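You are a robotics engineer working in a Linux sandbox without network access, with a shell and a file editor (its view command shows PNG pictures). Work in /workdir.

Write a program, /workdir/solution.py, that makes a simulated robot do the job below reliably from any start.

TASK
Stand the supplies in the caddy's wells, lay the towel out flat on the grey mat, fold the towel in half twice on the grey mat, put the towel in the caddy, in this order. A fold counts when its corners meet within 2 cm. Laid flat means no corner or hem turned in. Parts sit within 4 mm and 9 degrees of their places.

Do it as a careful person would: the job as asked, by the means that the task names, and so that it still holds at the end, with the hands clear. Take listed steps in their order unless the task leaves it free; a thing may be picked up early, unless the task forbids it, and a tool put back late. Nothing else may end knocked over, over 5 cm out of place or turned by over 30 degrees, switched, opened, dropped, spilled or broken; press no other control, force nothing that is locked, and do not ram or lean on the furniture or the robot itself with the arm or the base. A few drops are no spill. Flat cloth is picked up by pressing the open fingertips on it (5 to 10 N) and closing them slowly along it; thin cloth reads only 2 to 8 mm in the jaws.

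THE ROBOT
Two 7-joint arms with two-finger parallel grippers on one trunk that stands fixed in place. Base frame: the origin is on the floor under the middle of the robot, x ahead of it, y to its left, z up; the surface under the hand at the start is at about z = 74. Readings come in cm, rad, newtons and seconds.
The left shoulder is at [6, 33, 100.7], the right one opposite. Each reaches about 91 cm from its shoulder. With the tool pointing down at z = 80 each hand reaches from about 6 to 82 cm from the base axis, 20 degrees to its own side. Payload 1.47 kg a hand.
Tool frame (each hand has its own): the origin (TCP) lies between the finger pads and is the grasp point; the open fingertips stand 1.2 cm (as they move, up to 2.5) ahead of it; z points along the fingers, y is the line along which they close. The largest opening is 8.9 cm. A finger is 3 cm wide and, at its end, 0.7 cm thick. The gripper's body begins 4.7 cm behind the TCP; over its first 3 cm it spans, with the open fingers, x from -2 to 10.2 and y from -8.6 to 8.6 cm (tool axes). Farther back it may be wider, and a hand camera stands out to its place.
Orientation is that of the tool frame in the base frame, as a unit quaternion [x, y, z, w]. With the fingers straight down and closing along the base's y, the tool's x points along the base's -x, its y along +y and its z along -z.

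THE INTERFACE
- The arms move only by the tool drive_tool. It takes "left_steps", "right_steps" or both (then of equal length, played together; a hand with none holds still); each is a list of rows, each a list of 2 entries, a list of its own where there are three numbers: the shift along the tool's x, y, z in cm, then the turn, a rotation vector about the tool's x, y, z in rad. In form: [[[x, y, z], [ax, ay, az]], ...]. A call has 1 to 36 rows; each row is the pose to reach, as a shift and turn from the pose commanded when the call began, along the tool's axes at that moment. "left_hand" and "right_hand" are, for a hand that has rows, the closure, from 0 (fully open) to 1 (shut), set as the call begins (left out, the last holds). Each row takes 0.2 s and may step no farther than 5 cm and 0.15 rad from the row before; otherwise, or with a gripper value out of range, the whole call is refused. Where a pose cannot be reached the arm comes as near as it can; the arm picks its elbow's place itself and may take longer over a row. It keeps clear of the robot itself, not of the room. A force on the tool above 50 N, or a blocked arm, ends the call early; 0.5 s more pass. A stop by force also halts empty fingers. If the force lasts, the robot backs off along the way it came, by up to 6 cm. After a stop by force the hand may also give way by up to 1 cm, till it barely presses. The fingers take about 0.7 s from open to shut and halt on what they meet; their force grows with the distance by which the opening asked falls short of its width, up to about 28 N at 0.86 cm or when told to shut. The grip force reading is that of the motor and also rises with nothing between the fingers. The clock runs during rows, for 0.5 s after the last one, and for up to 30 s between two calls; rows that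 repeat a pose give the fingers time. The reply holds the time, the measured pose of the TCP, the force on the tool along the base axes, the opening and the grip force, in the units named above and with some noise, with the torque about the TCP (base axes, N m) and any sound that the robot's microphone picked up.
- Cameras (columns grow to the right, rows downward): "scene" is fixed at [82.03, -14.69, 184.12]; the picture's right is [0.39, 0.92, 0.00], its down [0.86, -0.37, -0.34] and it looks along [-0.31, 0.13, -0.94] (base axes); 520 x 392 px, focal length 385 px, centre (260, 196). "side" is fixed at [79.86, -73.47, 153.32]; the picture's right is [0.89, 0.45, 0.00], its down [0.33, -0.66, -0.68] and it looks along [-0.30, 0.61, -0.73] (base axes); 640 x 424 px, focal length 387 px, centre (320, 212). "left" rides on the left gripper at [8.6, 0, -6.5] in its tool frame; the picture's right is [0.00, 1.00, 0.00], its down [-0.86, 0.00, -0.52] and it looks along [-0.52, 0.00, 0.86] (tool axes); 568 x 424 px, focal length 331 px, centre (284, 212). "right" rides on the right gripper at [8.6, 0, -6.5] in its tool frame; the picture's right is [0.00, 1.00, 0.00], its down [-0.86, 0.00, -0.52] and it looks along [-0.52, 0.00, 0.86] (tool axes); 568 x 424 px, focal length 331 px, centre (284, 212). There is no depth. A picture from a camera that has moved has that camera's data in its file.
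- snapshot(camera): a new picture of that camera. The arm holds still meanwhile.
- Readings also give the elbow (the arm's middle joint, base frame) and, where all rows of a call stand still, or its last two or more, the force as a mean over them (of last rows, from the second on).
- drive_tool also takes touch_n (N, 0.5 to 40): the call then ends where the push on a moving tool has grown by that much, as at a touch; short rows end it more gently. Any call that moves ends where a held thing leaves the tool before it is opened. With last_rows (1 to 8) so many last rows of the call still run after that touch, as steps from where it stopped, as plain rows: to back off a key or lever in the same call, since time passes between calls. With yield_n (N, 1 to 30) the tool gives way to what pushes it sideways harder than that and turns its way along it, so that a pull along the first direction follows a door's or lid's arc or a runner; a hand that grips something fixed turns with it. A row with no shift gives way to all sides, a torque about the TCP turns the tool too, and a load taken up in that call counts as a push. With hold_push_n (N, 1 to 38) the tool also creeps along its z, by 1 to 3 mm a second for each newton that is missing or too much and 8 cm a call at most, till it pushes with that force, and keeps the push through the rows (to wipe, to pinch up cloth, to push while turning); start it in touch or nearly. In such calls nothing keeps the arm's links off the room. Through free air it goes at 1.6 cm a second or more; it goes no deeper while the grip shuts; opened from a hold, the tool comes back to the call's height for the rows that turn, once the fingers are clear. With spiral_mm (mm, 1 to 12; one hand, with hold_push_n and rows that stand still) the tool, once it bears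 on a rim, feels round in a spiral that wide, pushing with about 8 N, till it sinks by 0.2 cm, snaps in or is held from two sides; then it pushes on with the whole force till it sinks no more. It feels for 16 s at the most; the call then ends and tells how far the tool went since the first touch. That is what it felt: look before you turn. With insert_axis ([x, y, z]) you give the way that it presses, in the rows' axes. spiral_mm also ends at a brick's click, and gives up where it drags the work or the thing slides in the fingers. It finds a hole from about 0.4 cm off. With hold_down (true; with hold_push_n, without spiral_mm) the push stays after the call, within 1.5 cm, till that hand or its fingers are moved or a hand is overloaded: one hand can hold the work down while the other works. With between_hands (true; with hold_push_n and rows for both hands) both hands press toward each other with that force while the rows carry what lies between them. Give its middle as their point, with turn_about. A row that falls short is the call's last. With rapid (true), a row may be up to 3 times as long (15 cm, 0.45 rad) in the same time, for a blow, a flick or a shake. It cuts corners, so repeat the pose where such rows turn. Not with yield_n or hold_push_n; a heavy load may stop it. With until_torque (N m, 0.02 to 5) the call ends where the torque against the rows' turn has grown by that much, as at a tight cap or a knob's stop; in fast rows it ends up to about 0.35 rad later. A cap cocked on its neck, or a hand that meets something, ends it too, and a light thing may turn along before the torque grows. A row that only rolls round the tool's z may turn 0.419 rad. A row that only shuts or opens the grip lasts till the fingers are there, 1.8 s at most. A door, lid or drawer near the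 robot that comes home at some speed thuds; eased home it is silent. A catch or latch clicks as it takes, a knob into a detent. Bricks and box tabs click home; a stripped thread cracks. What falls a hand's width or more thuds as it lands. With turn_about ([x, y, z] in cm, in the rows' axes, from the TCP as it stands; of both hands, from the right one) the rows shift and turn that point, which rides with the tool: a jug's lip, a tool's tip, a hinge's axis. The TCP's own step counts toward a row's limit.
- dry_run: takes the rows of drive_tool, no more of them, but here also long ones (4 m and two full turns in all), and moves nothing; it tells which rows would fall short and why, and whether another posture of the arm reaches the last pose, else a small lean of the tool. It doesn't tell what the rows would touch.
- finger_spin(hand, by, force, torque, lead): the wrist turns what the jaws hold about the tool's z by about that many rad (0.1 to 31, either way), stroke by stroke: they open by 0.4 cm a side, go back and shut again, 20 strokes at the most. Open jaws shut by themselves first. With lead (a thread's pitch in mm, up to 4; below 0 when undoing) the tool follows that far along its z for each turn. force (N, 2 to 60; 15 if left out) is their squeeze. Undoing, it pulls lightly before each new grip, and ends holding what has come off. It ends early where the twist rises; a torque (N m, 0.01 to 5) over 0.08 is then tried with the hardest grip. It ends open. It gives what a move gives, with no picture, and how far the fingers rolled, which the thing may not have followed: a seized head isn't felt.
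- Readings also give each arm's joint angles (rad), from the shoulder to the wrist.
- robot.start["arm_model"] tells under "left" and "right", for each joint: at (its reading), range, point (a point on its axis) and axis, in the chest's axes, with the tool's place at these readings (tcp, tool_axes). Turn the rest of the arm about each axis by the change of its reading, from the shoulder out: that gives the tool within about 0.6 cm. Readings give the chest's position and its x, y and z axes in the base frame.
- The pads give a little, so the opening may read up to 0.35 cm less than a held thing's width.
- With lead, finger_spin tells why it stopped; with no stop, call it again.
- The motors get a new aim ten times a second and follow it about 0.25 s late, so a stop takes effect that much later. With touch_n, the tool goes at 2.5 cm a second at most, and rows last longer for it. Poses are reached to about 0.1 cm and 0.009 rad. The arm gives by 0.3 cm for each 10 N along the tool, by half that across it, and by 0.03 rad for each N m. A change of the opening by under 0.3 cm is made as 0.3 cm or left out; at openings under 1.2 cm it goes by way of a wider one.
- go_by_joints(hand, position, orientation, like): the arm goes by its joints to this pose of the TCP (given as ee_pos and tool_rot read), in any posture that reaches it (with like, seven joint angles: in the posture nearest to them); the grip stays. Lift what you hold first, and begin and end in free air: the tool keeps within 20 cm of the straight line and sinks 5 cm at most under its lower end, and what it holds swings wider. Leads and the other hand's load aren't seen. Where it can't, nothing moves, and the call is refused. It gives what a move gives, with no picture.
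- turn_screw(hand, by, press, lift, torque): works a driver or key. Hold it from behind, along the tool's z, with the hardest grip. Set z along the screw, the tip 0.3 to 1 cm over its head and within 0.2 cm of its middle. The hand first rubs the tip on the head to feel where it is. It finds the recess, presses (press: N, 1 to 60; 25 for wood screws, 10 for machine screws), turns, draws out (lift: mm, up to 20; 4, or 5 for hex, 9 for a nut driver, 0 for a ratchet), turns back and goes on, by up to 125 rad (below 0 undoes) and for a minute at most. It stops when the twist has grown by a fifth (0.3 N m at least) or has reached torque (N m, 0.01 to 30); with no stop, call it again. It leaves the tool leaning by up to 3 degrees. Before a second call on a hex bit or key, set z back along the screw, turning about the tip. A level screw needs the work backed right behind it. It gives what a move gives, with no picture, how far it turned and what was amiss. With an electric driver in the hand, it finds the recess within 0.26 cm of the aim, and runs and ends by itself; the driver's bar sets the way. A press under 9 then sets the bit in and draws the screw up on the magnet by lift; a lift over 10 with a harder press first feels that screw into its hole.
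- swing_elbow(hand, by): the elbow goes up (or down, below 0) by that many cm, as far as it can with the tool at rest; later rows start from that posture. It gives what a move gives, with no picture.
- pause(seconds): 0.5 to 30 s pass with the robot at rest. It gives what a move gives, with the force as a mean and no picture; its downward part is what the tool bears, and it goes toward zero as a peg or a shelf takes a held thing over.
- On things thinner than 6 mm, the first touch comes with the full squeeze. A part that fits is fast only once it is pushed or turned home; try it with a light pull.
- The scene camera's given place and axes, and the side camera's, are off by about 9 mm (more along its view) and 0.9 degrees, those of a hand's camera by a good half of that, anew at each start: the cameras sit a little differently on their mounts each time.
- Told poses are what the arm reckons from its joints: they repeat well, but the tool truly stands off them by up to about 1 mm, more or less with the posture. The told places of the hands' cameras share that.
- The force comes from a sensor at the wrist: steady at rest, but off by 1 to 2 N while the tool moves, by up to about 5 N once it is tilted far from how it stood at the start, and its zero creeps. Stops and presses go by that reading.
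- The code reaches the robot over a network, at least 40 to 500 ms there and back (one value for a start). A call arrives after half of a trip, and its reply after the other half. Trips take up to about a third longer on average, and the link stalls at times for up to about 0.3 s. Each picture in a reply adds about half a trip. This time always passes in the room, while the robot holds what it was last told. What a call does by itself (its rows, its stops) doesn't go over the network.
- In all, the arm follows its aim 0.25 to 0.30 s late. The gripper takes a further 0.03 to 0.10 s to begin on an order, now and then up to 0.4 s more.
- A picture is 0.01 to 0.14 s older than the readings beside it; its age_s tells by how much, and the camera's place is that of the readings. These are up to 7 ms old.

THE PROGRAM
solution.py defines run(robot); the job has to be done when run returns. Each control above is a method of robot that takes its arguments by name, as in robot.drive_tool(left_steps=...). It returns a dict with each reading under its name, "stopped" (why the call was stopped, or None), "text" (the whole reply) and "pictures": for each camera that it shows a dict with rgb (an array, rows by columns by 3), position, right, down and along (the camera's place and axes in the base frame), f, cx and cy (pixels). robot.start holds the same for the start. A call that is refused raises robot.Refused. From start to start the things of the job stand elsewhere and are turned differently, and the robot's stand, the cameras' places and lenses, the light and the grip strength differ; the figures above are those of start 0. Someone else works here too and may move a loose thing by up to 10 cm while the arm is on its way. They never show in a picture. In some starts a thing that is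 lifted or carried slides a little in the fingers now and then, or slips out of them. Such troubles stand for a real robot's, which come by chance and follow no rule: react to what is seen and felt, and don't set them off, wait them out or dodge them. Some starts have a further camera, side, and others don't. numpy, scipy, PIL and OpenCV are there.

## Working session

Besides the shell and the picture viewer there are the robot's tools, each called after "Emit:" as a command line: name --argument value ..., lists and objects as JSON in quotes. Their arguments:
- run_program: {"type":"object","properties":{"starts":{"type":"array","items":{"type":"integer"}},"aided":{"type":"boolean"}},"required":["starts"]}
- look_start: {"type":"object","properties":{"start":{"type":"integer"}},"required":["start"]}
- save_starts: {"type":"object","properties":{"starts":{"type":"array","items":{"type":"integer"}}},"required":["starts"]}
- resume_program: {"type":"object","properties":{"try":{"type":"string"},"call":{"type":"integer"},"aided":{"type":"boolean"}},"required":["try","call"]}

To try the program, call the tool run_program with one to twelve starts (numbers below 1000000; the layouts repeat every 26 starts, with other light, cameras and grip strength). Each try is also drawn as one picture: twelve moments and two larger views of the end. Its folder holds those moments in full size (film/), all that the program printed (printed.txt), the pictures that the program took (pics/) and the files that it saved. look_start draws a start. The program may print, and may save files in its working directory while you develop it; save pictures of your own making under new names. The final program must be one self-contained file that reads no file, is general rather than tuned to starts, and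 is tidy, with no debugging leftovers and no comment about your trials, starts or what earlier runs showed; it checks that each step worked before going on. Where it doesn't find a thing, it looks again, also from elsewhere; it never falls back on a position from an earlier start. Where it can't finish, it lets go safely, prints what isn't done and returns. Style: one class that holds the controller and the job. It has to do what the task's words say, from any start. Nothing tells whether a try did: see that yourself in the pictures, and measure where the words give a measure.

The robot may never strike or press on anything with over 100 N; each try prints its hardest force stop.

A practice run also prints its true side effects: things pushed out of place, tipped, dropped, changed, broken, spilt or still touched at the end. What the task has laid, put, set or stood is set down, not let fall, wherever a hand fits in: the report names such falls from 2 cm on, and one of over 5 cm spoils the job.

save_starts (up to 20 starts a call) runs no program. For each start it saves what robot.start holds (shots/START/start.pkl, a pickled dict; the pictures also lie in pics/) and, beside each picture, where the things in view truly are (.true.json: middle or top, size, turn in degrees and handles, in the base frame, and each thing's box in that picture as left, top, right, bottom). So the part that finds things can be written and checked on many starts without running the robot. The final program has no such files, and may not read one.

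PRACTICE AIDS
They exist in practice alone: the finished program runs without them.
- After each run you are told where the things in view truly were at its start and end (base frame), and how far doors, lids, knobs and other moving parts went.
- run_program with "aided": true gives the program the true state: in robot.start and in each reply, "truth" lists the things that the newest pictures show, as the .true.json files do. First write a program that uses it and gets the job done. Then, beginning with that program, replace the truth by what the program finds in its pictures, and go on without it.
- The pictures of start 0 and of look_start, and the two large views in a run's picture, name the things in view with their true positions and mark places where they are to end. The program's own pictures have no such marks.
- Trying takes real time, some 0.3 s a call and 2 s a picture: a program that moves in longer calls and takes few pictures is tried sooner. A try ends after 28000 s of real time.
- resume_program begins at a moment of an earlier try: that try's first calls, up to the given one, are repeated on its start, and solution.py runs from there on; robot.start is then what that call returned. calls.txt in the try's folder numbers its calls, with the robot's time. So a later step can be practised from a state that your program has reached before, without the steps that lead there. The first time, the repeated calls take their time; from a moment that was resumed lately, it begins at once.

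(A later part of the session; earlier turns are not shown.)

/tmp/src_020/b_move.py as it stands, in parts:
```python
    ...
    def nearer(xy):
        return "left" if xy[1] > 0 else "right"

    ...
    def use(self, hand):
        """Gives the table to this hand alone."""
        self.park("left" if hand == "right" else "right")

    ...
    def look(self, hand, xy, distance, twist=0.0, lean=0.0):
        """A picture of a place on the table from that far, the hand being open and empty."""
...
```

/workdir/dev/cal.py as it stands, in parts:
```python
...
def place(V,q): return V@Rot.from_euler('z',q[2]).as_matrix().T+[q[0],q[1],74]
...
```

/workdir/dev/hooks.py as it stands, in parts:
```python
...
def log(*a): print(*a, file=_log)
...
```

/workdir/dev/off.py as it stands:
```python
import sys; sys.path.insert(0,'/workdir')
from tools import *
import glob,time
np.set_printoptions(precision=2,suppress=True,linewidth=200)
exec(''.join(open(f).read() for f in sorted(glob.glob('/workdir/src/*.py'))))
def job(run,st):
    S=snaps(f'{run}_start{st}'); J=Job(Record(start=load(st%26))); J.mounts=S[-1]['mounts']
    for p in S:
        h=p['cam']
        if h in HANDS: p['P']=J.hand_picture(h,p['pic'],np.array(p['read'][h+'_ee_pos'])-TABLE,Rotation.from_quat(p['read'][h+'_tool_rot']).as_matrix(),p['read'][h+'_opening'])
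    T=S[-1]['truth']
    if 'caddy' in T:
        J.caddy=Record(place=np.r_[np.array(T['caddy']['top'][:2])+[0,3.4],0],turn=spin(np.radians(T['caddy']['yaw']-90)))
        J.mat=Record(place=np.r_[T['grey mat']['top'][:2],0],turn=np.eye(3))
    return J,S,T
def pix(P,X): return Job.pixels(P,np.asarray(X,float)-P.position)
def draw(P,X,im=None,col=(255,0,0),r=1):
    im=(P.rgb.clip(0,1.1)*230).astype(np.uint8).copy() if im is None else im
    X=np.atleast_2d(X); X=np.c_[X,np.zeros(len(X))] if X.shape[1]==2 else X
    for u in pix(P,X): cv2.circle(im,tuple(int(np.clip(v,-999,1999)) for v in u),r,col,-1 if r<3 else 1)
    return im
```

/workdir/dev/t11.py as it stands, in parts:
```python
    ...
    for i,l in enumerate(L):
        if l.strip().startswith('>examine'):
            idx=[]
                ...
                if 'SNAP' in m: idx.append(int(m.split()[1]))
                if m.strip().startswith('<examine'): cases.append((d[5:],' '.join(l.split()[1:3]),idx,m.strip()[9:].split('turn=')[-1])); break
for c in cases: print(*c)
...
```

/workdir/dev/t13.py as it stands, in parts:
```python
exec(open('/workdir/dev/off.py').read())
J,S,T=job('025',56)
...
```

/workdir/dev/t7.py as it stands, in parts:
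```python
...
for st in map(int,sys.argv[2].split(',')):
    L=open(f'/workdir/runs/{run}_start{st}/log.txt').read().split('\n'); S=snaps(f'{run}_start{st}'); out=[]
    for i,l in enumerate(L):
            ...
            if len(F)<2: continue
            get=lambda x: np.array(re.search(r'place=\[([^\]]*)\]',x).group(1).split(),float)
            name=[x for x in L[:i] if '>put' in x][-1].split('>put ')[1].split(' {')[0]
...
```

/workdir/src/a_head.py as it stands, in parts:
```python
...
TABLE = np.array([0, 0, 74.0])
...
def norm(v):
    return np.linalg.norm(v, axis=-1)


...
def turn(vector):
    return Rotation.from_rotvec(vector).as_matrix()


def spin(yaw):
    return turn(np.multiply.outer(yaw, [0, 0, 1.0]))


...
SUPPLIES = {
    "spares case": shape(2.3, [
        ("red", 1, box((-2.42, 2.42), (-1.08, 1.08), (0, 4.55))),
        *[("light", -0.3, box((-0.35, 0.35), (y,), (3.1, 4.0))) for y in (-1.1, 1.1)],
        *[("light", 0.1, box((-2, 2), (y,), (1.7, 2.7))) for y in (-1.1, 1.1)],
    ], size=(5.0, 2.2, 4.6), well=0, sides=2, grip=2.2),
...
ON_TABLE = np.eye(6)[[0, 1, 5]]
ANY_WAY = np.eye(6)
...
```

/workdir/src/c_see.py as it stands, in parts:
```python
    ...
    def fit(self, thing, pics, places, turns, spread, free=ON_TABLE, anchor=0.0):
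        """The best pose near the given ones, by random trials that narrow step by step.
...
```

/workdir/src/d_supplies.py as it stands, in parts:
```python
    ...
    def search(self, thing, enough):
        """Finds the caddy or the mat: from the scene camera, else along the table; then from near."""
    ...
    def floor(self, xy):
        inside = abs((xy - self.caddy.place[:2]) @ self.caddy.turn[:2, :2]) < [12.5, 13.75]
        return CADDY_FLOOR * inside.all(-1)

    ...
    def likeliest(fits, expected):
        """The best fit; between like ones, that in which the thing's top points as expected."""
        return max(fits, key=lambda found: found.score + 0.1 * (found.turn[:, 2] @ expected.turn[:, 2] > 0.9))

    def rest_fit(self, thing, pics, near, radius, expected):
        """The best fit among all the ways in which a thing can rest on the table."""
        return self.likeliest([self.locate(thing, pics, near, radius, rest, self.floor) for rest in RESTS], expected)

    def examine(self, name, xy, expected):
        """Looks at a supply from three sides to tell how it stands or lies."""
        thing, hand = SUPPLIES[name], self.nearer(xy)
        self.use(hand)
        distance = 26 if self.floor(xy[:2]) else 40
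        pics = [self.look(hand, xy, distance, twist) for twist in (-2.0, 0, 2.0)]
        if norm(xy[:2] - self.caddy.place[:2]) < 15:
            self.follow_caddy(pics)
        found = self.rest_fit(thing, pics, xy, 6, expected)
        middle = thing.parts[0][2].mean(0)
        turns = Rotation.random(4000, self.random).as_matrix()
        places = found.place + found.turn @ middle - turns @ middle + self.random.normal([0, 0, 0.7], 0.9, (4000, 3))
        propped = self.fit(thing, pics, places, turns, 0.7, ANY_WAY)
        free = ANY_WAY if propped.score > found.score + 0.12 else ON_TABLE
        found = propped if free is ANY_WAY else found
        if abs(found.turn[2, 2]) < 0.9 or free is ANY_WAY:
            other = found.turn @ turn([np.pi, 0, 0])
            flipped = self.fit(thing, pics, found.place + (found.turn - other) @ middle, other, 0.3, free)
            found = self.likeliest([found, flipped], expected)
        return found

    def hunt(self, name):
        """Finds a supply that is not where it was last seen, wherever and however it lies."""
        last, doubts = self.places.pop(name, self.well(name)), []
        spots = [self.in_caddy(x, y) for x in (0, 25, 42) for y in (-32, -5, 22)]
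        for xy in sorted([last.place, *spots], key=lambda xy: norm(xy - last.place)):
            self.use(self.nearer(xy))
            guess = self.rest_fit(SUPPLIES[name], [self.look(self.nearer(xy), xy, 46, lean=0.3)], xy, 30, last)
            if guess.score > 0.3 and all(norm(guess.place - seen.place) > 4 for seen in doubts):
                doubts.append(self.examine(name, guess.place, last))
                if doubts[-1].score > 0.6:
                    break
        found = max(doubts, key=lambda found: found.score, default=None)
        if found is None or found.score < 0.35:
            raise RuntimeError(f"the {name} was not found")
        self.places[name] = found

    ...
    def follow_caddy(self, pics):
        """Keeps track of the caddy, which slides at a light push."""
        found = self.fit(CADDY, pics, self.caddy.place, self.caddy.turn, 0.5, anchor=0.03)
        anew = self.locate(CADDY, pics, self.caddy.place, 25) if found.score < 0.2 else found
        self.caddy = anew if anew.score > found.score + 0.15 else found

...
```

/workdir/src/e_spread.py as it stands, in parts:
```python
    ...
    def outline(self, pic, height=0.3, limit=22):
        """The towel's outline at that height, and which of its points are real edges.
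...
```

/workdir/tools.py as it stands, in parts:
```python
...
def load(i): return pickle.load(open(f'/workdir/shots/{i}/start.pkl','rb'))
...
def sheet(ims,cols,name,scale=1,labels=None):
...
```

View /workdir/v/a.png

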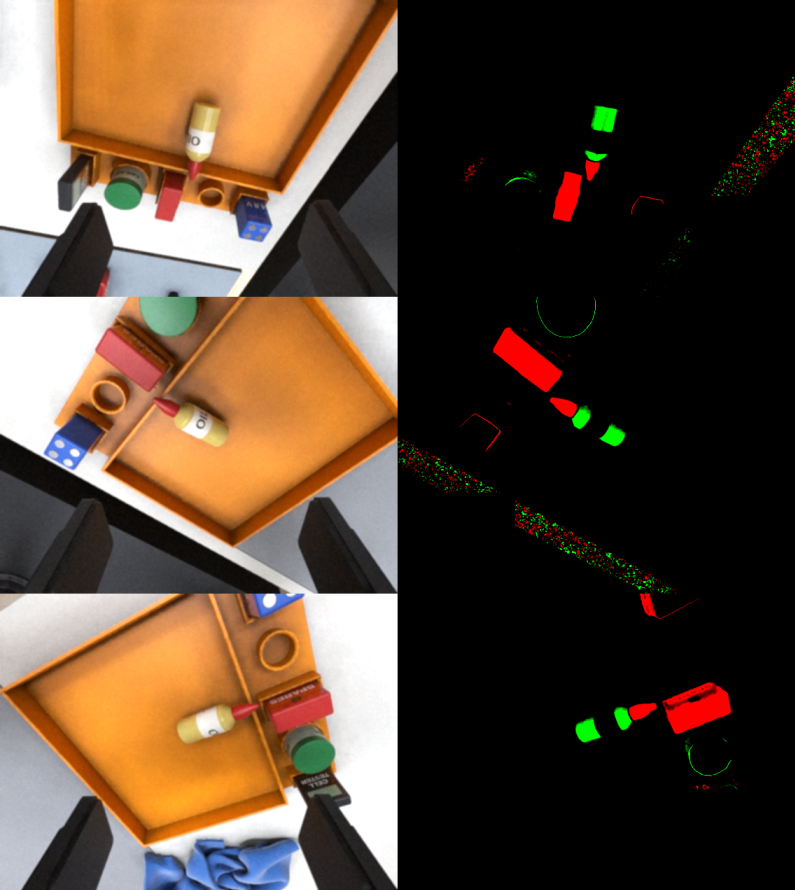

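```bash
cd /workdir && cp -r src /tmp/src_025 && python3 - <<'E'
p='src/d_supplies.py'; s=open(p).read()
old=s[s.index('    def examine('):s.index('    def hunt(')]
new='''    def propped_fit(self, thing, pics, found, guess):
        """The best fit of a thing that leans on something, near a fit on the table or a first guess."""
        middle, seeds = thing.parts[0][2].mean(0), ((found, 3.0), (found, 3.0), (found, 0.3), (guess, 0.3))
        turns = np.vstack([turn(self.random.normal(0, size, (2000, 3))) @ seed.turn for seed, size in seeds])
        middles = np.repeat([seed.place + seed.turn @ middle for seed, _ in seeds], 2000, 0)
        places = middles - turns @ middle + self.random.normal([0, 0, 0.7], 0.9, middles.shape)
        clear = places[:, 2] + (turns[:, 2] @ thing.hull.T).min(1) > -0.5
        return self.fit(thing, pics, places[clear], turns[clear], 0.7, ANY_WAY)

    def examine(self, name, guess, expected):
        """Looks at a supply from three sides to tell how it stands or lies."""
        thing, xy, hand = SUPPLIES[name], guess.place[:2], self.nearer(guess.place)
        self.use(hand)
        pics = [self.look(hand, xy, 26 if self.floor(xy) else 40, twist) for twist in (-2.0, 0, 2.0)]
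        if norm(xy - self.caddy.place[:2]) < 15:
            self.follow_caddy(pics)
        found = self.rest_fit(thing, pics, xy, 6, expected)
        propped = self.propped_fit(thing, pics, found, guess)
        found, free = (propped, ANY_WAY) if propped.score > found.score + 0.12 else (found, ON_TABLE)
        if abs(found.turn[2, 2]) < 0.9 or free is ANY_WAY:
            middle, other = thing.parts[0][2].mean(0), found.turn @ turn([np.pi, 0, 0])
            flipped = self.fit(thing, pics, found.place + (found.turn - other) @ middle, other, 0.3, free)
            found = self.likeliest([found, flipped], expected)
        return found

'''
s=s.replace(old,new).replace("doubts.append(self.examine(name, guess.place, last))","doubts.append(self.examine(name, guess, last))")
open(p,'w').write(s)
E
cat > dev/t14.py <<'E'
exec(open('/workdir/dev/off.py').read())
import re,multiprocessing as mp
def one(a):
    run,st=a; L=open(f'/workdir/runs/{run}_start{st}/log.txt').read().split('\n'); out=[]
    if not any('>examine' in l for l in L): return out
    J,S,T=job(run,st); J.use=lambda h:None
    last=None
    for i,l in enumerate(L):
        if 'SNAP' in l: last=int(l.split()[1])
        if '>examine' in l:
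            name=[n for n in SUPPLIES if n in l][0]
            xy=np.array(re.search(r'\[([^\]]*)\]',l[l.index('place=')-60 if l.count('place=')>1 else 0:]).group(1).split(),float)
            end=next(m for m in L[i:] if '<examine' in m)
            it=iter([S[last+k]['P'] for k in (1,2,3)]); J.look=lambda *a,**k: next(it)
            Tc=S[last+3]['truth']['caddy']; J.caddy=Record(place=np.r_[np.array(Tc['top'][:2])+[0,3.4],0],turn=spin(np.radians(Tc['yaw']-90)))
            exp=Record(turn=np.eye(3)); t=time.time()
            g=J.rest_fit(SUPPLIES[name],[S[last]['P']],xy,8,exp)
            f=J.examine(name,g,exp)
            old=re.search(r'place=(\[.*?\]).*z(\[.*?\])\) score=(\S+)}',end)
            out.append(f"{run}/{st} {name[:6]} new {f.place.round(1)} t{np.degrees(np.arccos(f.turn[2,2])):.0f} {f.score:.2f} | old {np.array(old.group(1)[1:-1].split(),float).round(1)} t{np.degrees(np.arccos(float(old.group(2)[1:-1].split()[2]))):.0f} {old.group(3)} |{end.split('TRUE')[-1]} {time.time()-t:.0f}s")
    return out
A=[(d.split('/')[-1][:3],int(d.split('start')[1])) for d in sorted(glob.glob('/workdir/runs/02[05]_start*')+glob.glob('/workdir/runs/015_start*'))]
with mp.Pool(4) as p:
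    for o in p.imap(one,A):
        for l in o: print(l,flush=True)
E
nproc; OMP_NUM_THREADS=1 timeout 560 python3 dev/t14.py
```

```text
2
015/0 grease new [44.3 24.7  2.8] t0 0.86 | old [44.3 24.7  2.8] t0 0.86 | [44.4, 24.7, 76.7] -95.0 0 26s
015/0 shaft  new [43.4 10.5  3.2] tnan 0.80 | old [43.4 10.5  3.2] t0 0.80 | [43.4, 10.5, 78.5] -16.0 0 45s
015/0 shaft  new [36.7 24.6  3.2] t0 0.79 | old [36.7 24.6  3.2] t0 0.78 | [36.7, 24.6, 78.5] 10.0 0 42s
015/0 shaft  new [36.6 25.   3.2] t0 0.78 | old [36.6 25.   3.2] t0 0.78 | [36.7, 25.0, 78.5] 7.0 0 40s
015/13 spares new [39.6 64.6  2.7] t0 0.80 | old [39.6 64.6  2.7] t0 0.77 | [39.7, 64.7, 76.7] 90.0 0 19s
015/13 receiv new [29.2 65.2  3.1] t0 0.69 | old [29.2 65.2  3.1] t0 0.69 | [29.2, 65.2, 77.2] -2.0 0 25s
015/13 grease new [43.8 64.5  2.8] t0 0.87 | old [43.8 64.5  2.8] t0 0.87 | [43.8, 64.6, 76.7] 40.0 0 22s
015/13 shaft  new [34.2 65.4  3.2] t0 0.68 | old [34.2 65.4  3.2] t0 0.68 | [34.3, 65.3, 78.5] -7.0 0 38s
015/13 shaft  new [33.8 65.3  3.2] t0 0.68 | old [33.8 65.3  3.2] t0 0.68 | [33.9, 65.2, 78.5] -12.0 0 39s
015/17 receiv new [29.9 69.6  3.1] t0 0.68 | old [29.9 69.6  3.1] t0 0.68 | [29.9, 69.6, 77.2] 0.0 0 26s
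015/17 receiv new [35.5 75.7  1.4] t90 0.79 | old [35.5 75.7  1.4] t90 0.79 | [35.6, 75.9, 75.5] -43.0 90 25s
015/17 receiv new [39.6 55.3  1.8] t90 0.69 | old [39.6 55.3  1.8] t90 0.69 | [39.6, 55.4, 75.9] -129.0 90 22s
015/17 receiv new [39.6 53.1  3.1] t0 0.72 | old [39.6 53.   3.1] t0 0.73 | [39.6, 53.1, 77.2] 90.0 0 19s
015/17 receiv new [29.3 69.6  3.1] t0 0.68 | old [29.3 69.6  3.1] t0 0.68 | [29.3, 69.7, 77.2] 179.0 0 19s
015/19 grease new [44.4 24.5  2.8] tnan 0.87 | old [44.4 24.5  2.8] t0 0.86 | [44.4, 24.5, 76.7] -21.0 0 22s
015/2 grease new [39.5 38.4  2.4] t0 0.86 | old [39.5 38.4  2.4] t0 0.86 | [39.5, 38.3, 76.3] 154.0 0 21s
015/2 grease new [49.  29.1  2.8] t0 0.86 | old [49.  29.1  2.8] t0 0.86 | [49.0, 29.1, 76.7] 154.0 0 22s
015/24 receiv new [34.6 59.4  3.1] t0 0.65 | old [34.4 59.4  3.3] t8 0.78 | [34.6, 59.5, 77.2] -180.0 0 24s
015/25 receiv new [37.6 -5.2  2.7] t0 0.91 | old [37.6 -5.2  2.7] t0 0.92 | [37.6, -5.1, 76.8] 55.0 0 23s
015/25 receiv new [41.  -1.2  2.7] t0 1.00 | old [41.  -1.2  2.7] t0 1.01 | [41.0, -1.1, 76.8] 54.0 0 22s
015/25 receiv new [ 34.5 -10.5   3.1] t0 0.76 | old [ 34.5 -10.4   3.1] t0 0.76 | [34.5, -10.4, 77.2] -179.0 0 21s
015/25 receiv new [34.9 -9.9  3.1] t0 0.82 | old [ 34.9 -10.    3.1] t0 0.82 | [34.9, -9.9, 77.2] -90.0 0 26s
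015/25 receiv new [ 36.6 -10.6   3.7] t91 0.80 | old [ 36.6 -10.6   3.7] t91 0.80 | [36.7, -10.4, 77.7] -7.0 90 30s
015/25 receiv new [ 44.3 -24.3   1.8] t90 0.67 | old [ 44.3 -24.4   1.8] t90 0.67 | [44.4, -24.4, 75.9] -129.0 90 22s
015/25 receiv new [ 44.3 -26.1   3.1] t0 0.80 | old [ 44.3 -26.1   3.1] t0 0.80 | [44.4, -26.1, 77.2] 90.0 0 20s
015/25 receiv new [ 41.7 -21.8   3.1] t0 0.80 | old [ 41.7 -21.8   3.1] t0 0.80 | [41.8, -21.8, 77.2] 114.0 0 21s
015/25 shaft  new [39.1 -9.8  3.2] t0 0.73 | old [39.1 -9.8  3.2] t0 0.73 | [39.1, -9.8, 78.5] -3.0 0 38s
015/5 spares new [76.  35.9  2.3] tnan 0.82 | old [76.  36.1  2. ] t0 0.88 | [75.8, 36.1, 76.3] -61.0 0 16s
015/5 spares new [38.9 34.5  2.7] t0 0.74 | old [38.9 34.5  2.7] t0 0.65 | [39.0, 34.4, 76.7] 90.0 0 15s
015/5 spares new [39.1 34.8  2.7] t0 0.71 | old [39.1 34.9  2.7] t0 0.65 | [39.1, 34.8, 76.7] 89.0 0 17s
015/6 grease new [44.2 53.3  2.8] t0 0.86 | old [44.2 53.3  2.8] t0 0.87 | [44.2, 53.4, 76.7] 116.0 0 20s
020/1 spares new [40.9 36.4  1.1] t90 1.17 | old [40.8 36.3  1.3] t99 0.98 | [40.8, 36.4, 75.1] -38.0 90 15s
020/1 spares new [44.6 15.8  1.5] t90 1.13 | old [44.7 15.8  1.5] t90 1.00 | [44.6, 15.7, 75.5] 91.0 90 19s
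020/1 spares new [45.9 15.7  1.5] t90 1.13 | old [45.8 15.7  1.5] t90 1.00 | [46.0, 15.6, 75.5] 76.0 90 14s
020/1 spares new [44.4 13.2  2.7] t0 0.69 | old [44.4 13.2  2.7] t0 0.59 | [44.4, 13.3, 76.7] 0.0 0 14s
020/1 receiv new [65.8 29.3  2.7] t0 0.92 | old [65.8 29.3  2.7] t0 0.92 | [65.8, 29.3, 76.8] -91.0 0 22s
020/14 receiv new [36.6 25.5  2.1] t87 0.82 | old [36.6 25.6  2.1] t89 0.82 | [36.5, 25.5, 75.5] 175.0 90 25s
020/14 receiv new [45.1  5.7  1.8] t90 0.63 | old [45.1  5.7  1.8] t90 0.63 | [45.2, 5.6, 75.9] -128.0 90 25s
020/14 receiv new [44.7  3.6  3.1] t0 0.53 | old [44.7  3.6  3.4] t0 0.66 | [44.9, 3.6, 77.2] 91.0 0 21s
020/17 receiv new [28.  81.3  2.7] t0 1.06 | old [28.  81.3  2.7] t0 1.05 | [28.0, 81.3, 76.8] -55.0 0 22s
020/20 grease new [47.   0.9  2.4] t0 0.80 | old [47.   0.9  2.4] t0 0.80 | [47.0, 0.9, 76.3] 93.0 0 19s
020/23 receiv new [64.7 28.7  2.7] t0 0.92 | old [64.6 28.7  2.7] t0 0.92 | [64.6, 28.8, 76.8] 44.0 0 18s
020/25 shaft  new [39.2 -3.5  1.3] t90 0.93 | old [39.2 -3.4  1.3] t90 0.93 | [39.2, -2.3, 75.3] -1.0 90 37s
020/25 shaft  new [ 45.1 -24.6   1.7] t90 0.88 | old [ 45.2 -24.6   1.7] t90 0.88 | [45.2, -25.8, 75.7] -179.0 90 41s
020/25 shaft  new [ 44.2 -26.6   3.2] t0 0.77 | old [ 44.2 -26.6   3.2] t0 0.77 | [44.2, -26.6, 78.5] 47.0 0 37s
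020/3 spares new [39.6 10.1  2.7] t0 0.74 | old [39.6 10.1  2.8] t90 0.71 | [39.6, 10.1, 76.7] -89.0 0 19s
020/3 spares new [39.6  9.   2.8] t90 0.70 | old [39.6  9.1  2.8] t90 0.66 | [39.6, 9.1, 76.9] 92.0 90 15s
020/3 spares new [39.7  8.8  2.7] t0 0.71 | old [39.7  8.8  2.6] t180 0.68 | [39.7, 8.8, 76.7] 91.0 180 15s
020/3 spares new [39.5 10.9  2.7] t0 0.72 | old [39.5 10.9  2.7] t0 0.69 | [39.5, 10.9, 76.7] 90.0 180 14s
020/9 grease new [35.8 36.2  2.4] t0 0.76 | old [35.8 36.2  2.4] t0 0.76 | [35.9, 36.3, 76.3] -98.0 0 16s
025/56 receiv new [57.2 10.1  2.7] t0 0.98 | old [57.2 10.1  2.7] t0 0.98 | [57.2, 10.0, 76.8] 87.0 0 19s
025/56 shaft  new [35.4 11.3  1.3] t90 0.82 | old [35.4 11.2  1.3] t90 0.82 | [35.6, 12.5, 75.3] -10.0 90 37s
025/56 shaft  new [39.5 -9.9  1.9] t91 0.72 | old [39.5 -9.9  1.9] t91 0.71 | [39.5, -11.2, 75.7] 180.0 90 37s
025/56 shaft  new [43.8 -9.3  1.7] t90 0.65 | old [43.8 -9.2  1.7] t90 0.65 | [44.9, -8.6, 75.7] -61.0 90 19s
025/56 shaft  new [40.  -8.9  1.7] t90 0.60 | old [40.  -8.9  1.7] t90 0.60 | [40.8, -10.1, 75.7] -148.0 90 18s
025/56 shaft  new [38.2 -4.2  2.5] t75 0.92 | old [39.  -6.5  1.1] t30 0.42 | [38.1, -3.1, 76.6] 172.0 76 23s
025/56 shaft  new [30.8 -7.2  1.7] t90 0.77 | old [30.8 -7.2  1.7] t90 0.76 | [30.2, -6.1, 75.7] 35.0 90 18s
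025/56 shaft  new [39.7 -9.5  1.9] t90 0.73 | old [39.7 -9.5  1.9] t90 0.72 | [39.7, -10.7, 75.7] -179.0 90 19s
025/56 shaft  new [38.8 -4.4  2.5] t76 0.90 | old [38.3 -5.2  1.1] t28 0.41 | [38.8, -3.2, 76.6] 9.0 77 20s
025/56 shaft  new [38.9 -4.7  2.4] t77 0.88 | old [38.4 -5.6  1.2] t28 0.44 | [38.9, -3.6, 76.5] 7.0 78 24s
025/56 shaft  new [38.9 -4.7  2.5] t77 0.88 | old [38.8 -4.7  2.5] t78 0.88 | [38.9, -3.6, 76.5] 7.0 78 24s
025/56 shaft  new [39.6 -9.4  1.7] t90 0.60 | old [39.6 -9.4  1.7] t90 0.60 | [39.7, -10.7, 75.7] 179.0 90 21s
025/63 cell t new [55.8 47.3  3.2] t0 0.14 | old [55.8 47.3  3.2] t0 0.14 | [73.2, 22.6, 77.2] -67.0 0 8s
025/63 cell t new [52.9 44.4  3.2] tnan 0.06 | old [52.9 44.4  3.2] t0 0.06 | [73.2, 22.6, 77.2] -67.0 0 9s
025/63 cell t new [73.3 22.7  3.2] t0 0.58 | old [73.3 22.7  3.2] t0 0.58 | [73.2, 22.6, 77.2] -67.0 0 9s
025/63 cell t new [70.2  3.5  2.7] t43 0.21 | old [69.9  3.1  0.8] t117 0.24 | [73.2, 22.6, 77.2] -67.0 0 13s
025/64 receiv new [55.5  7.1  2.7] t0 0.97 | old [55.5  7.1  2.7] t0 0.96 | [55.5, 7.1, 76.8] -4.0 0 20s
025/76 spares new [50.3 67.5  2.3] t0 0.76 | old [50.7 67.4  2.3] t0 0.72 | [50.5, 67.4, 76.3] -152.0 0 9s/workdir/dev/t14.py:20: RuntimeWarning: invalid value encountered in arccos
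  out.append(f"{run}/{st} {name[:6]} new {f.place.round(1)} t{np.degrees(np.arccos(f.turn[2,2])):.0f} {f.score:.2f} | old {np.array(old.group(1)[1:-1].split(),float).round(1)} t{np.degrees(np.arccos(float(old.group(2)[1:-1].split()[2]))):.0f} {old.group(3)} |{end.split('TRUE')[-1]} {time.time()-t:.0f}s")
/workdir/dev/t14.py:20: RuntimeWarning: invalid value encountered in arccos
  out.append(f"{run}/{st} {name[:6]} new {f.place.round(1)} t{np.degrees(np.arccos(f.turn[2,2])):.0f} {f.score:.2f} | old {np.array(old.group(1)[1:-1].split(),float).round(1)} t{np.degrees(np.arccos(float(old.group(2)[1:-1].split()[2]))):.0f} {old.group(3)} |{end.split('TRUE')[-1]} {time.time()-t:.0f}s")
/workdir/dev/t14.py:20: RuntimeWarning: invalid value encountered in arccos
  out.append(f"{run}/{st} {name[:6]} new {f.place.round(1)} t{np.degrees(np.arccos(f.turn[2,2])):.0f} {f.score:.2f} | old {np.array(old.group(1)[1:-1].split(),float).round(1)} t{np.degrees(np.arccos(float(old.group(2)[1:-1].split()[2]))):.0f} {old.group(3)} |{end.split('TRUE')[-1]} {time.time()-t:.0f}s")
```

```bash
cd /workdir && for d in runs/025_start*; do echo "== $d"; grep -vE '^\s*$' $d/printed.txt | cut -c1-260; done; cat dev/res_f2.py dev/mkres.py; cat dev/queue.txt
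```

```text
== runs/025_start54
sup t=296 22n L h4 h1 S 83n T 100f t=501 [0.7 0. ] 
 f1 -0.1,0.4 0.2,0.8 ok o0.48 | f2 0.0,0.5 0.4,0.4 0.4,-0.6 z2.2 R1.2 ok left0 o1.48 G 
 bin True 0.7,0.0 0.9,-0.9 -0.3,-1.4 z3.2 R1.7 a260 [-8.7 -9. ] [10.3  8.4] t=622
 22n L L h3 h1 S 100f T 97n A 100f t=898 [-0.3  0.4] 
 f1 -0.5,0.2 -0.4,1.0 ok o0.53 | f2 -0.5,0.4 -0.7,0.4 -0.2,-1.0 z2.2 R1.5 ok left0 o1.12 G 
 bin True 0.2,0.4 2.0,0.8 1.7,1.3 z3.8 R2.2 a252 [-8.4 -8.9] [9.8 8.8] t=1014
 {}
== runs/025_start55
sup t=250 23n L h3 h2 S 85n T 100f T 100f t=518 [ 0.8 -0.9] 
 f1 0.5,0.8 0.4,1.2 ok o0.6 | f2 0.5,0.8 1.5,0.2 1.2,-0.6 z2.0 R1.6 ok left0 o1.32 G 
 bin True 0.7,-0.8 0.5,-1.5 0.0,-1.5 z2.7 R1.6 a264 [-8.8 -7.6] [10.4  9.2] t=637
 22n L L h3 h3 DROP767 40n L h4 h1 S 100f T 100f t=954 [ 1.  -1.2] 
 f1 0.2,0.5 -0.2,0.7 ok o0.43 | f2 0.2,0.5 0.3,1.2 0.5,-0.7 z2.0 R1.9 BAD DROP1025 27n TIME {}
== runs/025_start56
TIME {}
== runs/025_start57
sup t=208 23n L h3 h1 S 95n T 99f t=404 [-0.1  1.9] 
 f1 -0.2,0.3 0.3,0.7 ok o0.44 | f2 -0.1,0.2 0.4,-0.2 0.3,-1.3 z2.0 R1.6 ok left0 o1.32 G 
 bin True 0.8,0.7 0.0,-0.8 -1.2,-0.9 z2.4 R2.6 a263 [-7.5 -7.6] [11.8  9.4] t=515
 22n L L h4 h1 S 100f t=675 [0.9 2.7] 
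 f1 0.5,-0.2 -0.6,0.9 ok o0.48 | f2 0.5,-0.3 0.1,-0.2 0.8,-2.0 z2.0 R2.2 ok left0 o0.84 G 
 bin True 0.2,0.1 0.0,0.5 -0.9,-0.2 z2.3 R1.1 a281 [-8.8 -7.9] [11.3  9.2] t=792
 {'short': 2}
== runs/025_start59
sup t=281 24n L h6 h4 A 99f T 100f t=511 [0.4 0.5] 
 f1 0.3,0.1 -0.2,1.3 ok o0.4 | f2 0.3,0.1 0.7,-0.7 0.8,-2.0 z2.3 R2.2 ok left0 o1.27 G 
 bin True 1.0,-0.6 0.1,-0.6 -1.4,-1.2 z3.6 R2.5 a260 [-8.7 -8.2] [10.8  8.3] t=638
 22n L! DROP682 20n L L h1 h8 A 99f t=860 [1.6 0.4] 
 f1 -0.7,0.9 -0.6,1.1 ok o0.44 | f2 -0.6,0.9 -0.9,0.0 0.0,-1.3 z2.3 R2.3 ok left0 o1.08 G 
 bin True 0.6,0.4 1.1,1.4 0.2,1.0 z2.7 R1.8 a267 [-9.2 -8.2] [10.   9.1] t=990
 {}
== runs/025_start62
sup t=240 23n L h3 h1 S 100f T 99f T 99f t=499 [ 0.3 -1. ] 
 f1 0.2,0.9 0.5,1.2 ok o0.56 | f2 0.2,0.9 0.9,0.6 0.5,-0.3 z2.0 R1.2 ok left0 o1.04 G 
 bin True 0.1,-0.6 0.0,-1.4 -0.1,-0.9 z4.2 R1.4 a259 [-10.2  -7.7] [9.7 9.1] t=618
 22n L L h1 h4 A 98f T 100f t=853 [0.6 0.1] 
 f1 0.0,0.5 0.1,1.4 ok o0.56 | f2 0.0,0.5 0.5,0.1 0.5,-0.7 z2.0 R1.3 ok left0 o1.04 G 
 bin True 0.3,0.1 1.0,0.0 0.1,-0.7 z2.0 R1.1 a275 [-9.1 -8.1] [9.8 8.8] t=970
 {'short': 4}
== runs/025_start63
sup t=378 23n L h1 h8 A 100f t=549 [1.  1.1] 
 f1 -0.2,0.5 -0.2,1.1 ok o0.48 | f2 -0.1,0.4 -0.2,0.2 0.4,-1.4 z2.0 R1.9 ok left0 o1.2 G 
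 bin True 0.1,0.3 -0.3,-0.7 -1.8,-1.5 z3.0 R2.6 a278 [-8.1 -7.8] [10.8 10.2] t=677
 23n L c!r DROP730 39n L L h4 h2 A 99f t=910 [0.6 1.2] 
 f1 -0.6,0.6 -0.1,1.4 ok o0.48 | f2 -0.5,0.7 0.0,-0.3 0.1,-1.4 z2.3 R2.2 ok left0 o0.96 G 
 bin True 0.0,0.0 0.0,0.0 -0.8,-0.3 z2.4 R0.9 a266 [-9.  -7.6] [10.1  9.4] t=1037
 {}
== runs/025_start64
sup t=261 24n L h4 h1 S 80n T 100f T 100f t=514 [ 0.6 -0.4] 
 f1 0.2,0.7 0.0,1.3 ok o0.29 | f2 0.2,0.8 0.1,-0.6 5.5,-17.5 z1.5 R19.1 BAD DROP585 31n L L h4 h4 DROP697 68n L h2 h4 DROP787 60n L h5 h5 DROP873 58n L h4 h2 S 100f t=998 [4.3 2.1] 
 f1 0.4,0.4 0.0,1.1 ok TIME {}
== runs/025_start65
sup t=221 23n L h1 h11 A 100f t=363 [0.5 1.7] 
 f1 -0.5,0.3 -0.4,1.1 ok o0.47 | f2 -0.5,0.3 -0.6,0.2 -0.6,-1.3 z2.7 R1.6 ok left0 o1.08 G 
 bin True 0.2,0.2 1.0,0.5 0.2,0.5 z3.7 R1.1 a263 [-10.2  -7.7] [9.1 9.3] t=477
 22n L L h1 h2 S 52n L w0 DROP727 45n L h1 h8 A 100f t=867 [1.2 0. ] 
 f1 -0.2,0.3 0.0,0.4 ok o0.47 | f2 -0.1,0.2 -0.1,0.3 -0.6,-1.5 z2.8 R1.9 ok left0 o1.05 G 
 bin True 1.0,-0.1 1.6,0.1 0.8,0.7 z3.8 R1.6 a234 [-10.6  -7.9] [10.2  7.7] t=979
 {}
== runs/025_start66
sup t=225 23n L L h4 h4 S 86n L h7 h1 S 100f t=529 [1.2 1. ] 
 f1 -0.3,0.3 -0.4,1.3 ok o0.6 | f2 -0.3,0.4 -0.6,-0.8 0.2,-2.0 z1.9 R2.5 ok left0 o1.08 G 
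 bin True -0.3,-1.1 -0.5,-0.6 -1.8,-1.7 z3.2 R2.5 a269 [-9.3 -8. ] [10.   9.7] t=649
 22n L L h1 h9 A 91n T 97f t=896 [0.2 0.7] 
 f1 0.5,0.1 -0.4,1.1 ok o0.48 | f2 0.5,0.2 0.2,-1.1 0.9,-1.9 z2.2 R2.1 ok left0 o1.12 G 
 bin True 1.7,1.4 1.2,2.3 0.0,0.7 z1.9 R2.6 a288 [-8.8 -7.9] [10.7 10. ] t=1018
 {}
== runs/025_start72
sup t=231 22n L h1 h8 S 88n T 99f T 99f t=497 [0.3 0.3] 
 f1 0.7,-0.4 -0.2,1.2 ok o0.45 | f2 0.8,-0.3 0.8,-1.2 1.1,-2.1 z2.1 R2.4 ok G! DROP604 27n L L h3 h4 S 89n T 89n L c!r DROP858 55n L h3 h2 S 99f T TIME {}
== runs/025_start76
sup t=308 23n L h1 h9 A 99f t=455 [1.5 0.8] 
 f1 -0.5,0.6 0.1,0.4 ok o0.49 | f2 -0.5,0.6 -0.2,0.1 -0.1,-1.5 z2.1 R2.1 ok left0 o1.12 G 
 bin True 0.2,0.2 1.3,0.4 0.5,0.9 z3.2 R1.4 a243 [-10.1  -8.2] [9.6 8.1] t=568
 20n L L h4 h1 S 67n L L L h4 h5 S 100f T 99f t=959 [-1.   1.7] 
 f1 0.2,0.7 0.6,1.3 ok o0.0 o1.08 | f2 0.2,0.6 1.4,-2.8 1.3,-3.0 z2.1 R3.8 BAD DROP1037 28n TIME {}
def variant():
    import fcntl,json
    with open('/workdir/dev/queue.txt','r+') as f:
        fcntl.flock(f,fcntl.LOCK_EX); L=f.read().splitlines(); f.seek(0); f.truncate(); f.write('\n'.join(L[1:])+'\n')
    print(L[0],'at',time.strftime('%M:%S')); return eval('dict('+L[0]+')')
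def stow(self, stack, hang=-.6, end=0., low=1.0, opens=(3,4.5,6), pos=(7.0,-5.3), **k):
    _, corner, left, ahead = self.far_side(stack)
    hand, inward = self.nearer(corner + [0, 7]), -unit(left + ahead)
    self.use(hand)
    if not self.take_stack(hand, corner, inward):
        return False
    yaw = self.pose(hand)[3]
    turned = yaw + wrap(angle(self.caddy.turn[:, 0]) - angle(ahead) - np.pi / 2)
    def over_bin(run, height, lean=0.0):
        back = self.caddy.turn[:2, :2] @ [-0.79, 0.61]
        return spot(self.in_caddy(pos[0], BIN_Y + pos[1])[:2] + back * run, height, turned, back * lean)
    up = spot(corner + 20 * inward, 22, yaw, inward*hang), spot(corner + 24 * inward, 30, yaw, inward*hang)
    if not self.carry({hand: [*up, over_bin(21, 31, hang)]}, 3, settle=4): return False
    side_snap(self)
    down = over_bin(22, 28, hang), over_bin(22, 24, hang), over_bin(15, 18, hang), over_bin(3, low+2.5, (hang+end)/2), over_bin(0, low, end)
    if not self.carry({hand: down}, 2): return False
    self.picture(hand); say('held',rel(self),np.round(self.now[hand+'_ft_force'],1))
    for o in opens[:-1]: self.hold([hand],2,o)
    self.release(hand, opening=opens[-1])
    return self.lies_in_bin(self.look_at_caddy())
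def run(robot):
    v=variant(); g=v.get
    j=restore(robot); strip=j.measure(j.survey(j.on_mat(5,0),46))
    C=C4(j); far=np.argsort(-C[:,1]); L,R=far[:2],far[2:]
    L=L[np.argsort(C[L,2])]; R=R[np.argsort(-C[R,2])]; j.order=[*L,*R]
    first,last,left,ahead=j.far_side(strip)
    ok=j.take_corner(j.main,first,left,-ahead,inset=g('inset',1.0),opening=g('op',3.6),tilt=g('tilt',.15),aside=6,sweep=g('sweep',1))
    j.picture(j.main); say(ok,j.opening(j.main))
    j.swing({j.main:(last,-g('ax',5.3)*ahead-g('short',3.0)*left)},10,2.5,[unit(ahead+left)])
    stack=j.folded(strip,20.3,16)
    if stack and 'hang' in v: stow(j,stack,**v)
    print(round(time.time()-j.t0))
import sys,re,pickle,glob,os; sys.path.insert(0,'/workdir')
import numpy as np
run,body=sys.argv[1],sys.argv[2]
p=pickle.load(open(sorted(glob.glob(f'runs/{run}/snap*.pkl'))[-1],'rb'))
mounts={h:[np.array(x).tolist() for x in v] for h,v in p['mounts'].items()}
src=''.join(open(f).read() for f in sorted(glob.glob('src/*.py')))+open('dev/hooks.py').read()+open('dev/tell.py').read()+f'''
def restore(robot):
    j=Dev(robot); j.mounts={{h:tuple(map(np.array,v)) for h,v in {mounts!r}.items()}}
    j.robot.snapshot(camera='scene'); T=j.truth
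    j.caddy=Record(place=np.r_[np.array(T['caddy']['top'][:2])+[0,3.4],0],turn=spin(np.radians(T['caddy']['yaw']-90)))
    j.search=lambda *a: Record(place=np.r_[T['grey mat']['top'][:2],0],turn=np.eye(3)); j.find_mat(); j.parked={{h for h in HANDS if j.pose(h)[0]<27 and j.pose(h)[2]>33}}
    tell(j); return j
'''+open(f'dev/{body}.py').read()
open('solution.py','w').write(src); compile(src,'s','exec')
```

```bash
cd /workdir && awk '/>fold_again/{c=1} c{print} /<fold_again/{if(c)exit}' runs/025_start66/log.txt | cut -c1-250; cat > dev/t15.py <<'E'
import re,glob,numpy as np,pickle,sys
np.set_printoptions(precision=2,suppress=True,linewidth=200)
run=sys.argv[1]
for d in sorted(glob.glob(f'runs/{run}_start*')):
    L=open(d+'/log.txt').read().split('\n'); on=False
    for i,l in enumerate(L):
        if '>fold_again' in l: on=True; out=[]; 
        if not on: continue
        if 'SNAP' in l: p=pickle.load(open(glob.glob(f'{d}/snap{int(l.split()[1]):03d}_*')[0],'rb')); C=np.array(p['truth']['towel']['own_corners'])-[0,0,74]
        if '<spot_corner [' in l:
            c=np.array(l[l.index('[')+1:l.index(']')].split(),float); k=np.argsort(np.linalg.norm(C[:,:2]-c,axis=1))[:2]; k=k[np.argsort(C[k,2])]
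            out.append(f'err {(c-C[k[0],:2])}')
        if '<fold_again' in l:
            on=False; j=next(m for m in L[i:] if 'SNAP' in m); p=pickle.load(open(glob.glob(f'{d}/snap{int(j.split()[1]):03d}_*')[0],'rb')); D=np.array(p['truth']['towel']['own_corners'])-[0,0,74]
            o=[m for m in range(4) if m not in k]; o=sorted(o,key=lambda m:D[m,2])
            print(d[-2:],*out,'third/top y',(D[o,1]-D[k[0],1]),'x',(D[o,0]-D[k[0],0]),'z',D[o,2],'moved',(D[k[0]]-C[k[0]])[:2])
E
python3 dev/t15.py 025
```

```text
>fold_again {corners=[[ 52.81  -7.86]
 [ 53.6  -47.91]
 [ 69.48 -47.64]
 [ 68.11  -7.45]] sides=[40.06 15.89 40.22 15.3 ] bows=[0.37 0.47 0.24 0.39] angles=[101.54  98.04  96.86 101.1 ] area=640.99 local=[[ -1.39  21.38]
 [ -0.54 -18.67]
 [ 15.35 -18.37]
 [ 13.91  21.82]]}
 >take_corner right [ 69.48 -47.64] [-0.03  1.  ] [-1.   -0.03]
  >hover right [ 63.49 -48.06   7.64   3.17  -0.     0.15] 3.20
    drive r n=11 t=577 o=3.20>3.17 [ 63.43 -48.08   7.64   3.17  -0.01   0.15] F [ 0.   0.1 -0.2] q [-0.3  0.6 -0.   1.6  0.2  1.  -0.4] 
  <hover True
  >spot_corner right [ 69.48 -47.64] [ 0.73 -0.69] 4.00
    SNAP 63 right take_corner/spot_corner wall=1391 [ 13.9  21.1   0.3  13.6  21.4   0.8  14.7 -17.1   1.1  15.1 -18.4   0.5] 0.52
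  <spot_corner [ 69.24 -47.66]
  >pinch right [ 63.22 -47.02   0.64   3.17  -0.     0.15] 3.20 [-0.03  1.  ]
    drive r n=4 t=581 o=3.20>3.17 [ 63.25 -47.02   1.06   3.17  -0.01   0.15] F [0.1 0.  0.2] q [-0.3  0.7 -0.   1.7  0.2  0.9 -0.5] touch_n 
    drive r n=5 t=583 o=None>3.19 [ 63.3  -47.02   0.43   3.17  -0.     0.15] F [-2.3 -0.6  7. ] q [-0.3  0.7 -0.   1.7  0.2  0.9 -0.5] hold_push_n 
    drive r n=3 t=584 o=2.24>2.23 [ 63.31 -46.5    0.51   3.17   0.     0.15] F [-0.5 -1.8  6.4] q [-0.3  0.7 -0.   1.7  0.2  0.8 -0.4] hold_push_n 
    drive r n=3 t=585 o=1.28>1.4 [ 63.39 -45.95   0.63   3.17   0.     0.15] F [ 0.3 -2.7  6.5] q [-0.3  0.7 -0.   1.7  0.2  0.8 -0.4] hold_push_n 
    drive r n=3 t=587 o=0.00>0.79 [ 63.44 -45.31   0.83   3.17   0.     0.14] F [-0.1 -2.9  7.2] q [-0.2  0.7 -0.   1.7  0.2  0.8 -0.4] hold_push_n 
    drive r n=1 t=588 o=None>0.6 [ 62.91 -45.1    1.99   3.17  -0.01   0.15] F [ 0.3  0.  -0.1] q [-0.2  0.6 -0.   1.7  0.2  0.9 -0.4] 
  <pinch True
 <take_corner True
  drive r n=13 t=591 o=None>0.43 [ 62.9  -20.86   9.1    3.18  -0.01   0.  ] F [0. 0. 0.] q [0.2 0.5 0.  1.7 0.  1.  0.2] 
 >spot_corner right [68.11 -7.45] [0.69 0.73] 3
   SNAP 64 right swing/spot_corner wall=1444 [13.9 21.1  0.3 13.6 21.4  0.8 13.5 10.6  9.2 14.5  9.4  8.7] 0.32
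 <spot_corner [67.6 -7.3]
  drive r n=7 t=594 o=None>0.43 [ 62.31 -10.43   2.53   3.17   0.01  -0.  ] F [-0.1 -0.8  1.2] q [ 0.4  0.7  0.   1.6 -0.   0.8  0.4] 
  drive r n=2 t=595 o=3.00>2.95 [ 62.33 -10.38   2.46   3.17  -0.    -0.  ] F [0.1 0.  0.1] q [ 0.4  0.7  0.   1.6 -0.   0.9  0.4] 
  drive r n=5 t=597 o=None>2.95 [ 62.23 -10.36  12.45   3.17   0.    -0.  ] F [-0.1  0.4 -0.4] q [ 0.4  0.5  0.   1.6 -0.   1.1  0.4] 
<fold_again True
54 err [-0.14 -0.04] err [-0.49  1.33] third/top y [ 0.4 -0.6] x [0.4 0.4] z [1.5 2.2] moved [0.  0.3]
54 err [-0.19  0.  ] err [-0.79  0.92] third/top y [ 0.4 -1. ] x [-0.7 -0.2] z [1.5 2.2] moved [0.  0.4]
55 err [-0.26  0.14] err [0.24 1.63] third/top y [ 0.2 -0.6] x [1.5 1.2] z [1.4 2. ] moved [0.  0.2]
55 err [-0.22  0.  ] err [-0.07  1.33] third/top y [ 1.2 -0.7] x [0.3 0.5] z [1.5 2. ] moved [-0.1  0.8]
57 err [-0.18  0.07] err [-0.64  1.33] third/top y [-0.2 -1.3] x [0.4 0.3] z [1.5 2. ] moved [0.1 0.4]
57 err [-0.18  0.11] err [0.03 0.57] third/top y [-0.2 -2. ] x [0.1 0.8] z [1.4 2. ] moved [0.2 0.3]
59 err [-0.1  -0.02] err [0.11 0.46] third/top y [-0.7 -2. ] x [0.7 0.8] z [1.4 2.3] moved [0.1 0.3]
59 err [-0.09 -0.09] err [-0.84  1.21] third/top y [ 0.  -1.3] x [-0.9  0. ] z [1.5 2.3] moved [0.  0.4]
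62 err [-0.21  0.16] err [-0.22  1.73] third/top y [ 0.6 -0.3] x [0.9 0.5] z [1.5 2. ] moved [0.  0.4]
62 err [-0.35  0.09] err [-0.51  1.27] third/top y [ 0.1 -0.7] x [0.5 0.5] z [1.5 2. ] moved [0.  0.5]
63 err [-0.23  0.01] err [-0.73  1.11] third/top y [ 0.2 -1.4] x [-0.2  0.4] z [1.4 2. ] moved [0.  0.4]
63 err [-0.21  0.12] err [-1.05  0.99] third/top y [-0.3 -1.4] x [0.  0.1] z [1.5 2.3] moved [0.  0.2]
64 err [-0.01  0.02] err [-0.05  1.54] third/top y [-17.5  -0.6] x [5.5 0.1] z [0.3 1.5] moved [0. 0.]
65 err [-0.14 -0.01] err [-0.9   0.97] third/top y [ 0.2 -1.3] x [-0.6 -0.6] z [1.5 2.7] moved [0.  0.3]
65 err [-0.18  0.08] err [-0.45  1.12] third/top y [ 0.3 -1.5] x [-0.1 -0.6] z [1.5 2.8] moved [-0.1  0.6]
66 err [-0.06 -0.06] err [-0.5  0.8] third/top y [-0.8 -2. ] x [-0.6  0.2] z [1.5 1.9] moved [0.  0.5]
66 err [-0.06 -0.08] err [0.26 0.76] third/top y [-1.1 -1.9] x [0.2 0.9] z [1.5 2.2] moved [0.1 0.6]
72 err [-0.15 -0.1 ] err [0.41 0.39] third/top y [-1.2 -2.1] x [0.8 1.1] z [1.5 2.1] moved [0.  0.3]
76 err [-0.21  0.04] err [-0.87  1.23] third/top y [ 0.1 -1.5] x [-0.2 -0.1] z [1.6 2.1] moved [0.1 0.7]
76 err [-0.12  0.12] err [-0.05  0.13] err [-0.15  0.04] third/top y [-2.8 -3. ] x [1.4 1.3] z [1.5 2.1] moved [0.  0.1]
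```

```bash
cd /workdir && cat > dev/t16.py <<'E'
exec(open('/workdir/dev/off.py').read())
ims=[]
for st in (54,55,57,59,62,63,65,66,72,76):
    J,S,T=job('025',st); L=open(f'/workdir/runs/025_start{st}/log.txt').read().split('\n'); on=False
    for l in L:
        if '>fold_again' in l: on=True; first=last
        if '<fold_again' in l: on=False
        if 'SNAP' in l: last=int(l.split()[1])
        if on and 'swing/spot' in l:
            C=np.array(S[last]['truth']['towel']['own_corners'])-TABLE; k=np.argsort(-C[:,1])[:2]; k=k[np.argsort(C[k,2])]; out=[]
            for n in (first,last):
                P=S[n]['P']; seen=J.outline(P,0.8); near=seen.points[seen.real&(norm(seen.points-C[k[0],:2])<2.5)]
                out.append(near.max(0)-C[k,:2].max(0))
            print(st,'second',C[k[1]]-np.r_[C[k[0],:2],0],'z0',C[k[0],2].round(1),'survey',out[0],'swing',out[1])
            im=draw(P,C[k],r=3); u=pix(P,C[k[0]]).astype(int); ims.append(im[max(u[1]-50,0):u[1]+70,max(u[0]-50,0):u[0]+100])
sheet(ims,7,'v/a.png',1.2)
E
python3 dev/t16.py
```

```text
54 second [-0.1  0.4  1.4] z0 0.3 survey [-0.29  0.42] swing [0.03 0.57]
54 second [-0.5  0.3  1. ] z0 0.3 survey [-0.29  0.16] swing [0.03 0.25]
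55 second [0.5 0.8 1.1] z0 0.5 survey [0.19 0.95] swing [-0.08  0.67]
55 second [0.2 0.5 1.1] z0 0.5 survey [0.36 1.01] swing [-0.01  0.61]
57 second [-0.2  0.3  1.5] z0 0.3 survey [-0.31  0.31] swing [0.05 0.69]
57 second [ 0.5 -0.2  1. ] z0 0.3 survey [-0.28  0.41] swing [-0.28  0.47]
59 second [0.3 0.1 0.9] z0 0.3 survey [0.19 0.53] swing [-0.03  0.37]
59 second [-0.6  0.9  0.9] z0 0.5 survey [ 0.02 -0.01] swing [0.05 0.  ]
62 second [0.2 0.9 1.2] z0 0.4 survey [-0.19  0.53] swing [-0.19  0.52]
62 second [0.  0.5 1.3] z0 0.3 survey [0.09 0.49] swing [-0.09  0.43]
63 second [-0.2  0.5  1.1] z0 0.3 survey [-0.54 -0.15] swing [-0.26  0.27]
63 second [-0.6  0.6  1. ] z0 0.4 survey [-0.47 -0.33] swing [-0.11  0.03]
65 second [-0.5  0.3  1.1] z0 0.7 survey [-0.19  0.13] swing [0.11 0.28]
65 second [-0.2  0.3  1.3] z0 0.4 survey [-0.29  0.17] swing [-0.2   0.47]
66 second [-0.3  0.3  0.8] z0 0.3 survey [0.25 0.27] swing [0.38 0.18]
66 second [0.5 0.1 0.9] z0 0.3 survey [0.35 0.8 ] swing [-0.    0.74]
72 second [ 0.7 -0.4  1.4] z0 0.3 survey [0.44 0.02] swing [-0.08  0.11]
76 second [-0.5  0.6  1.2] z0 0.5 survey [-0.33 -0.12] swing [-0.13  0.31]
76 second [0.2 0.7 1.3] z0 0.4 survey [-0.06  0.26] swing [-0.33 -1.04]
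```

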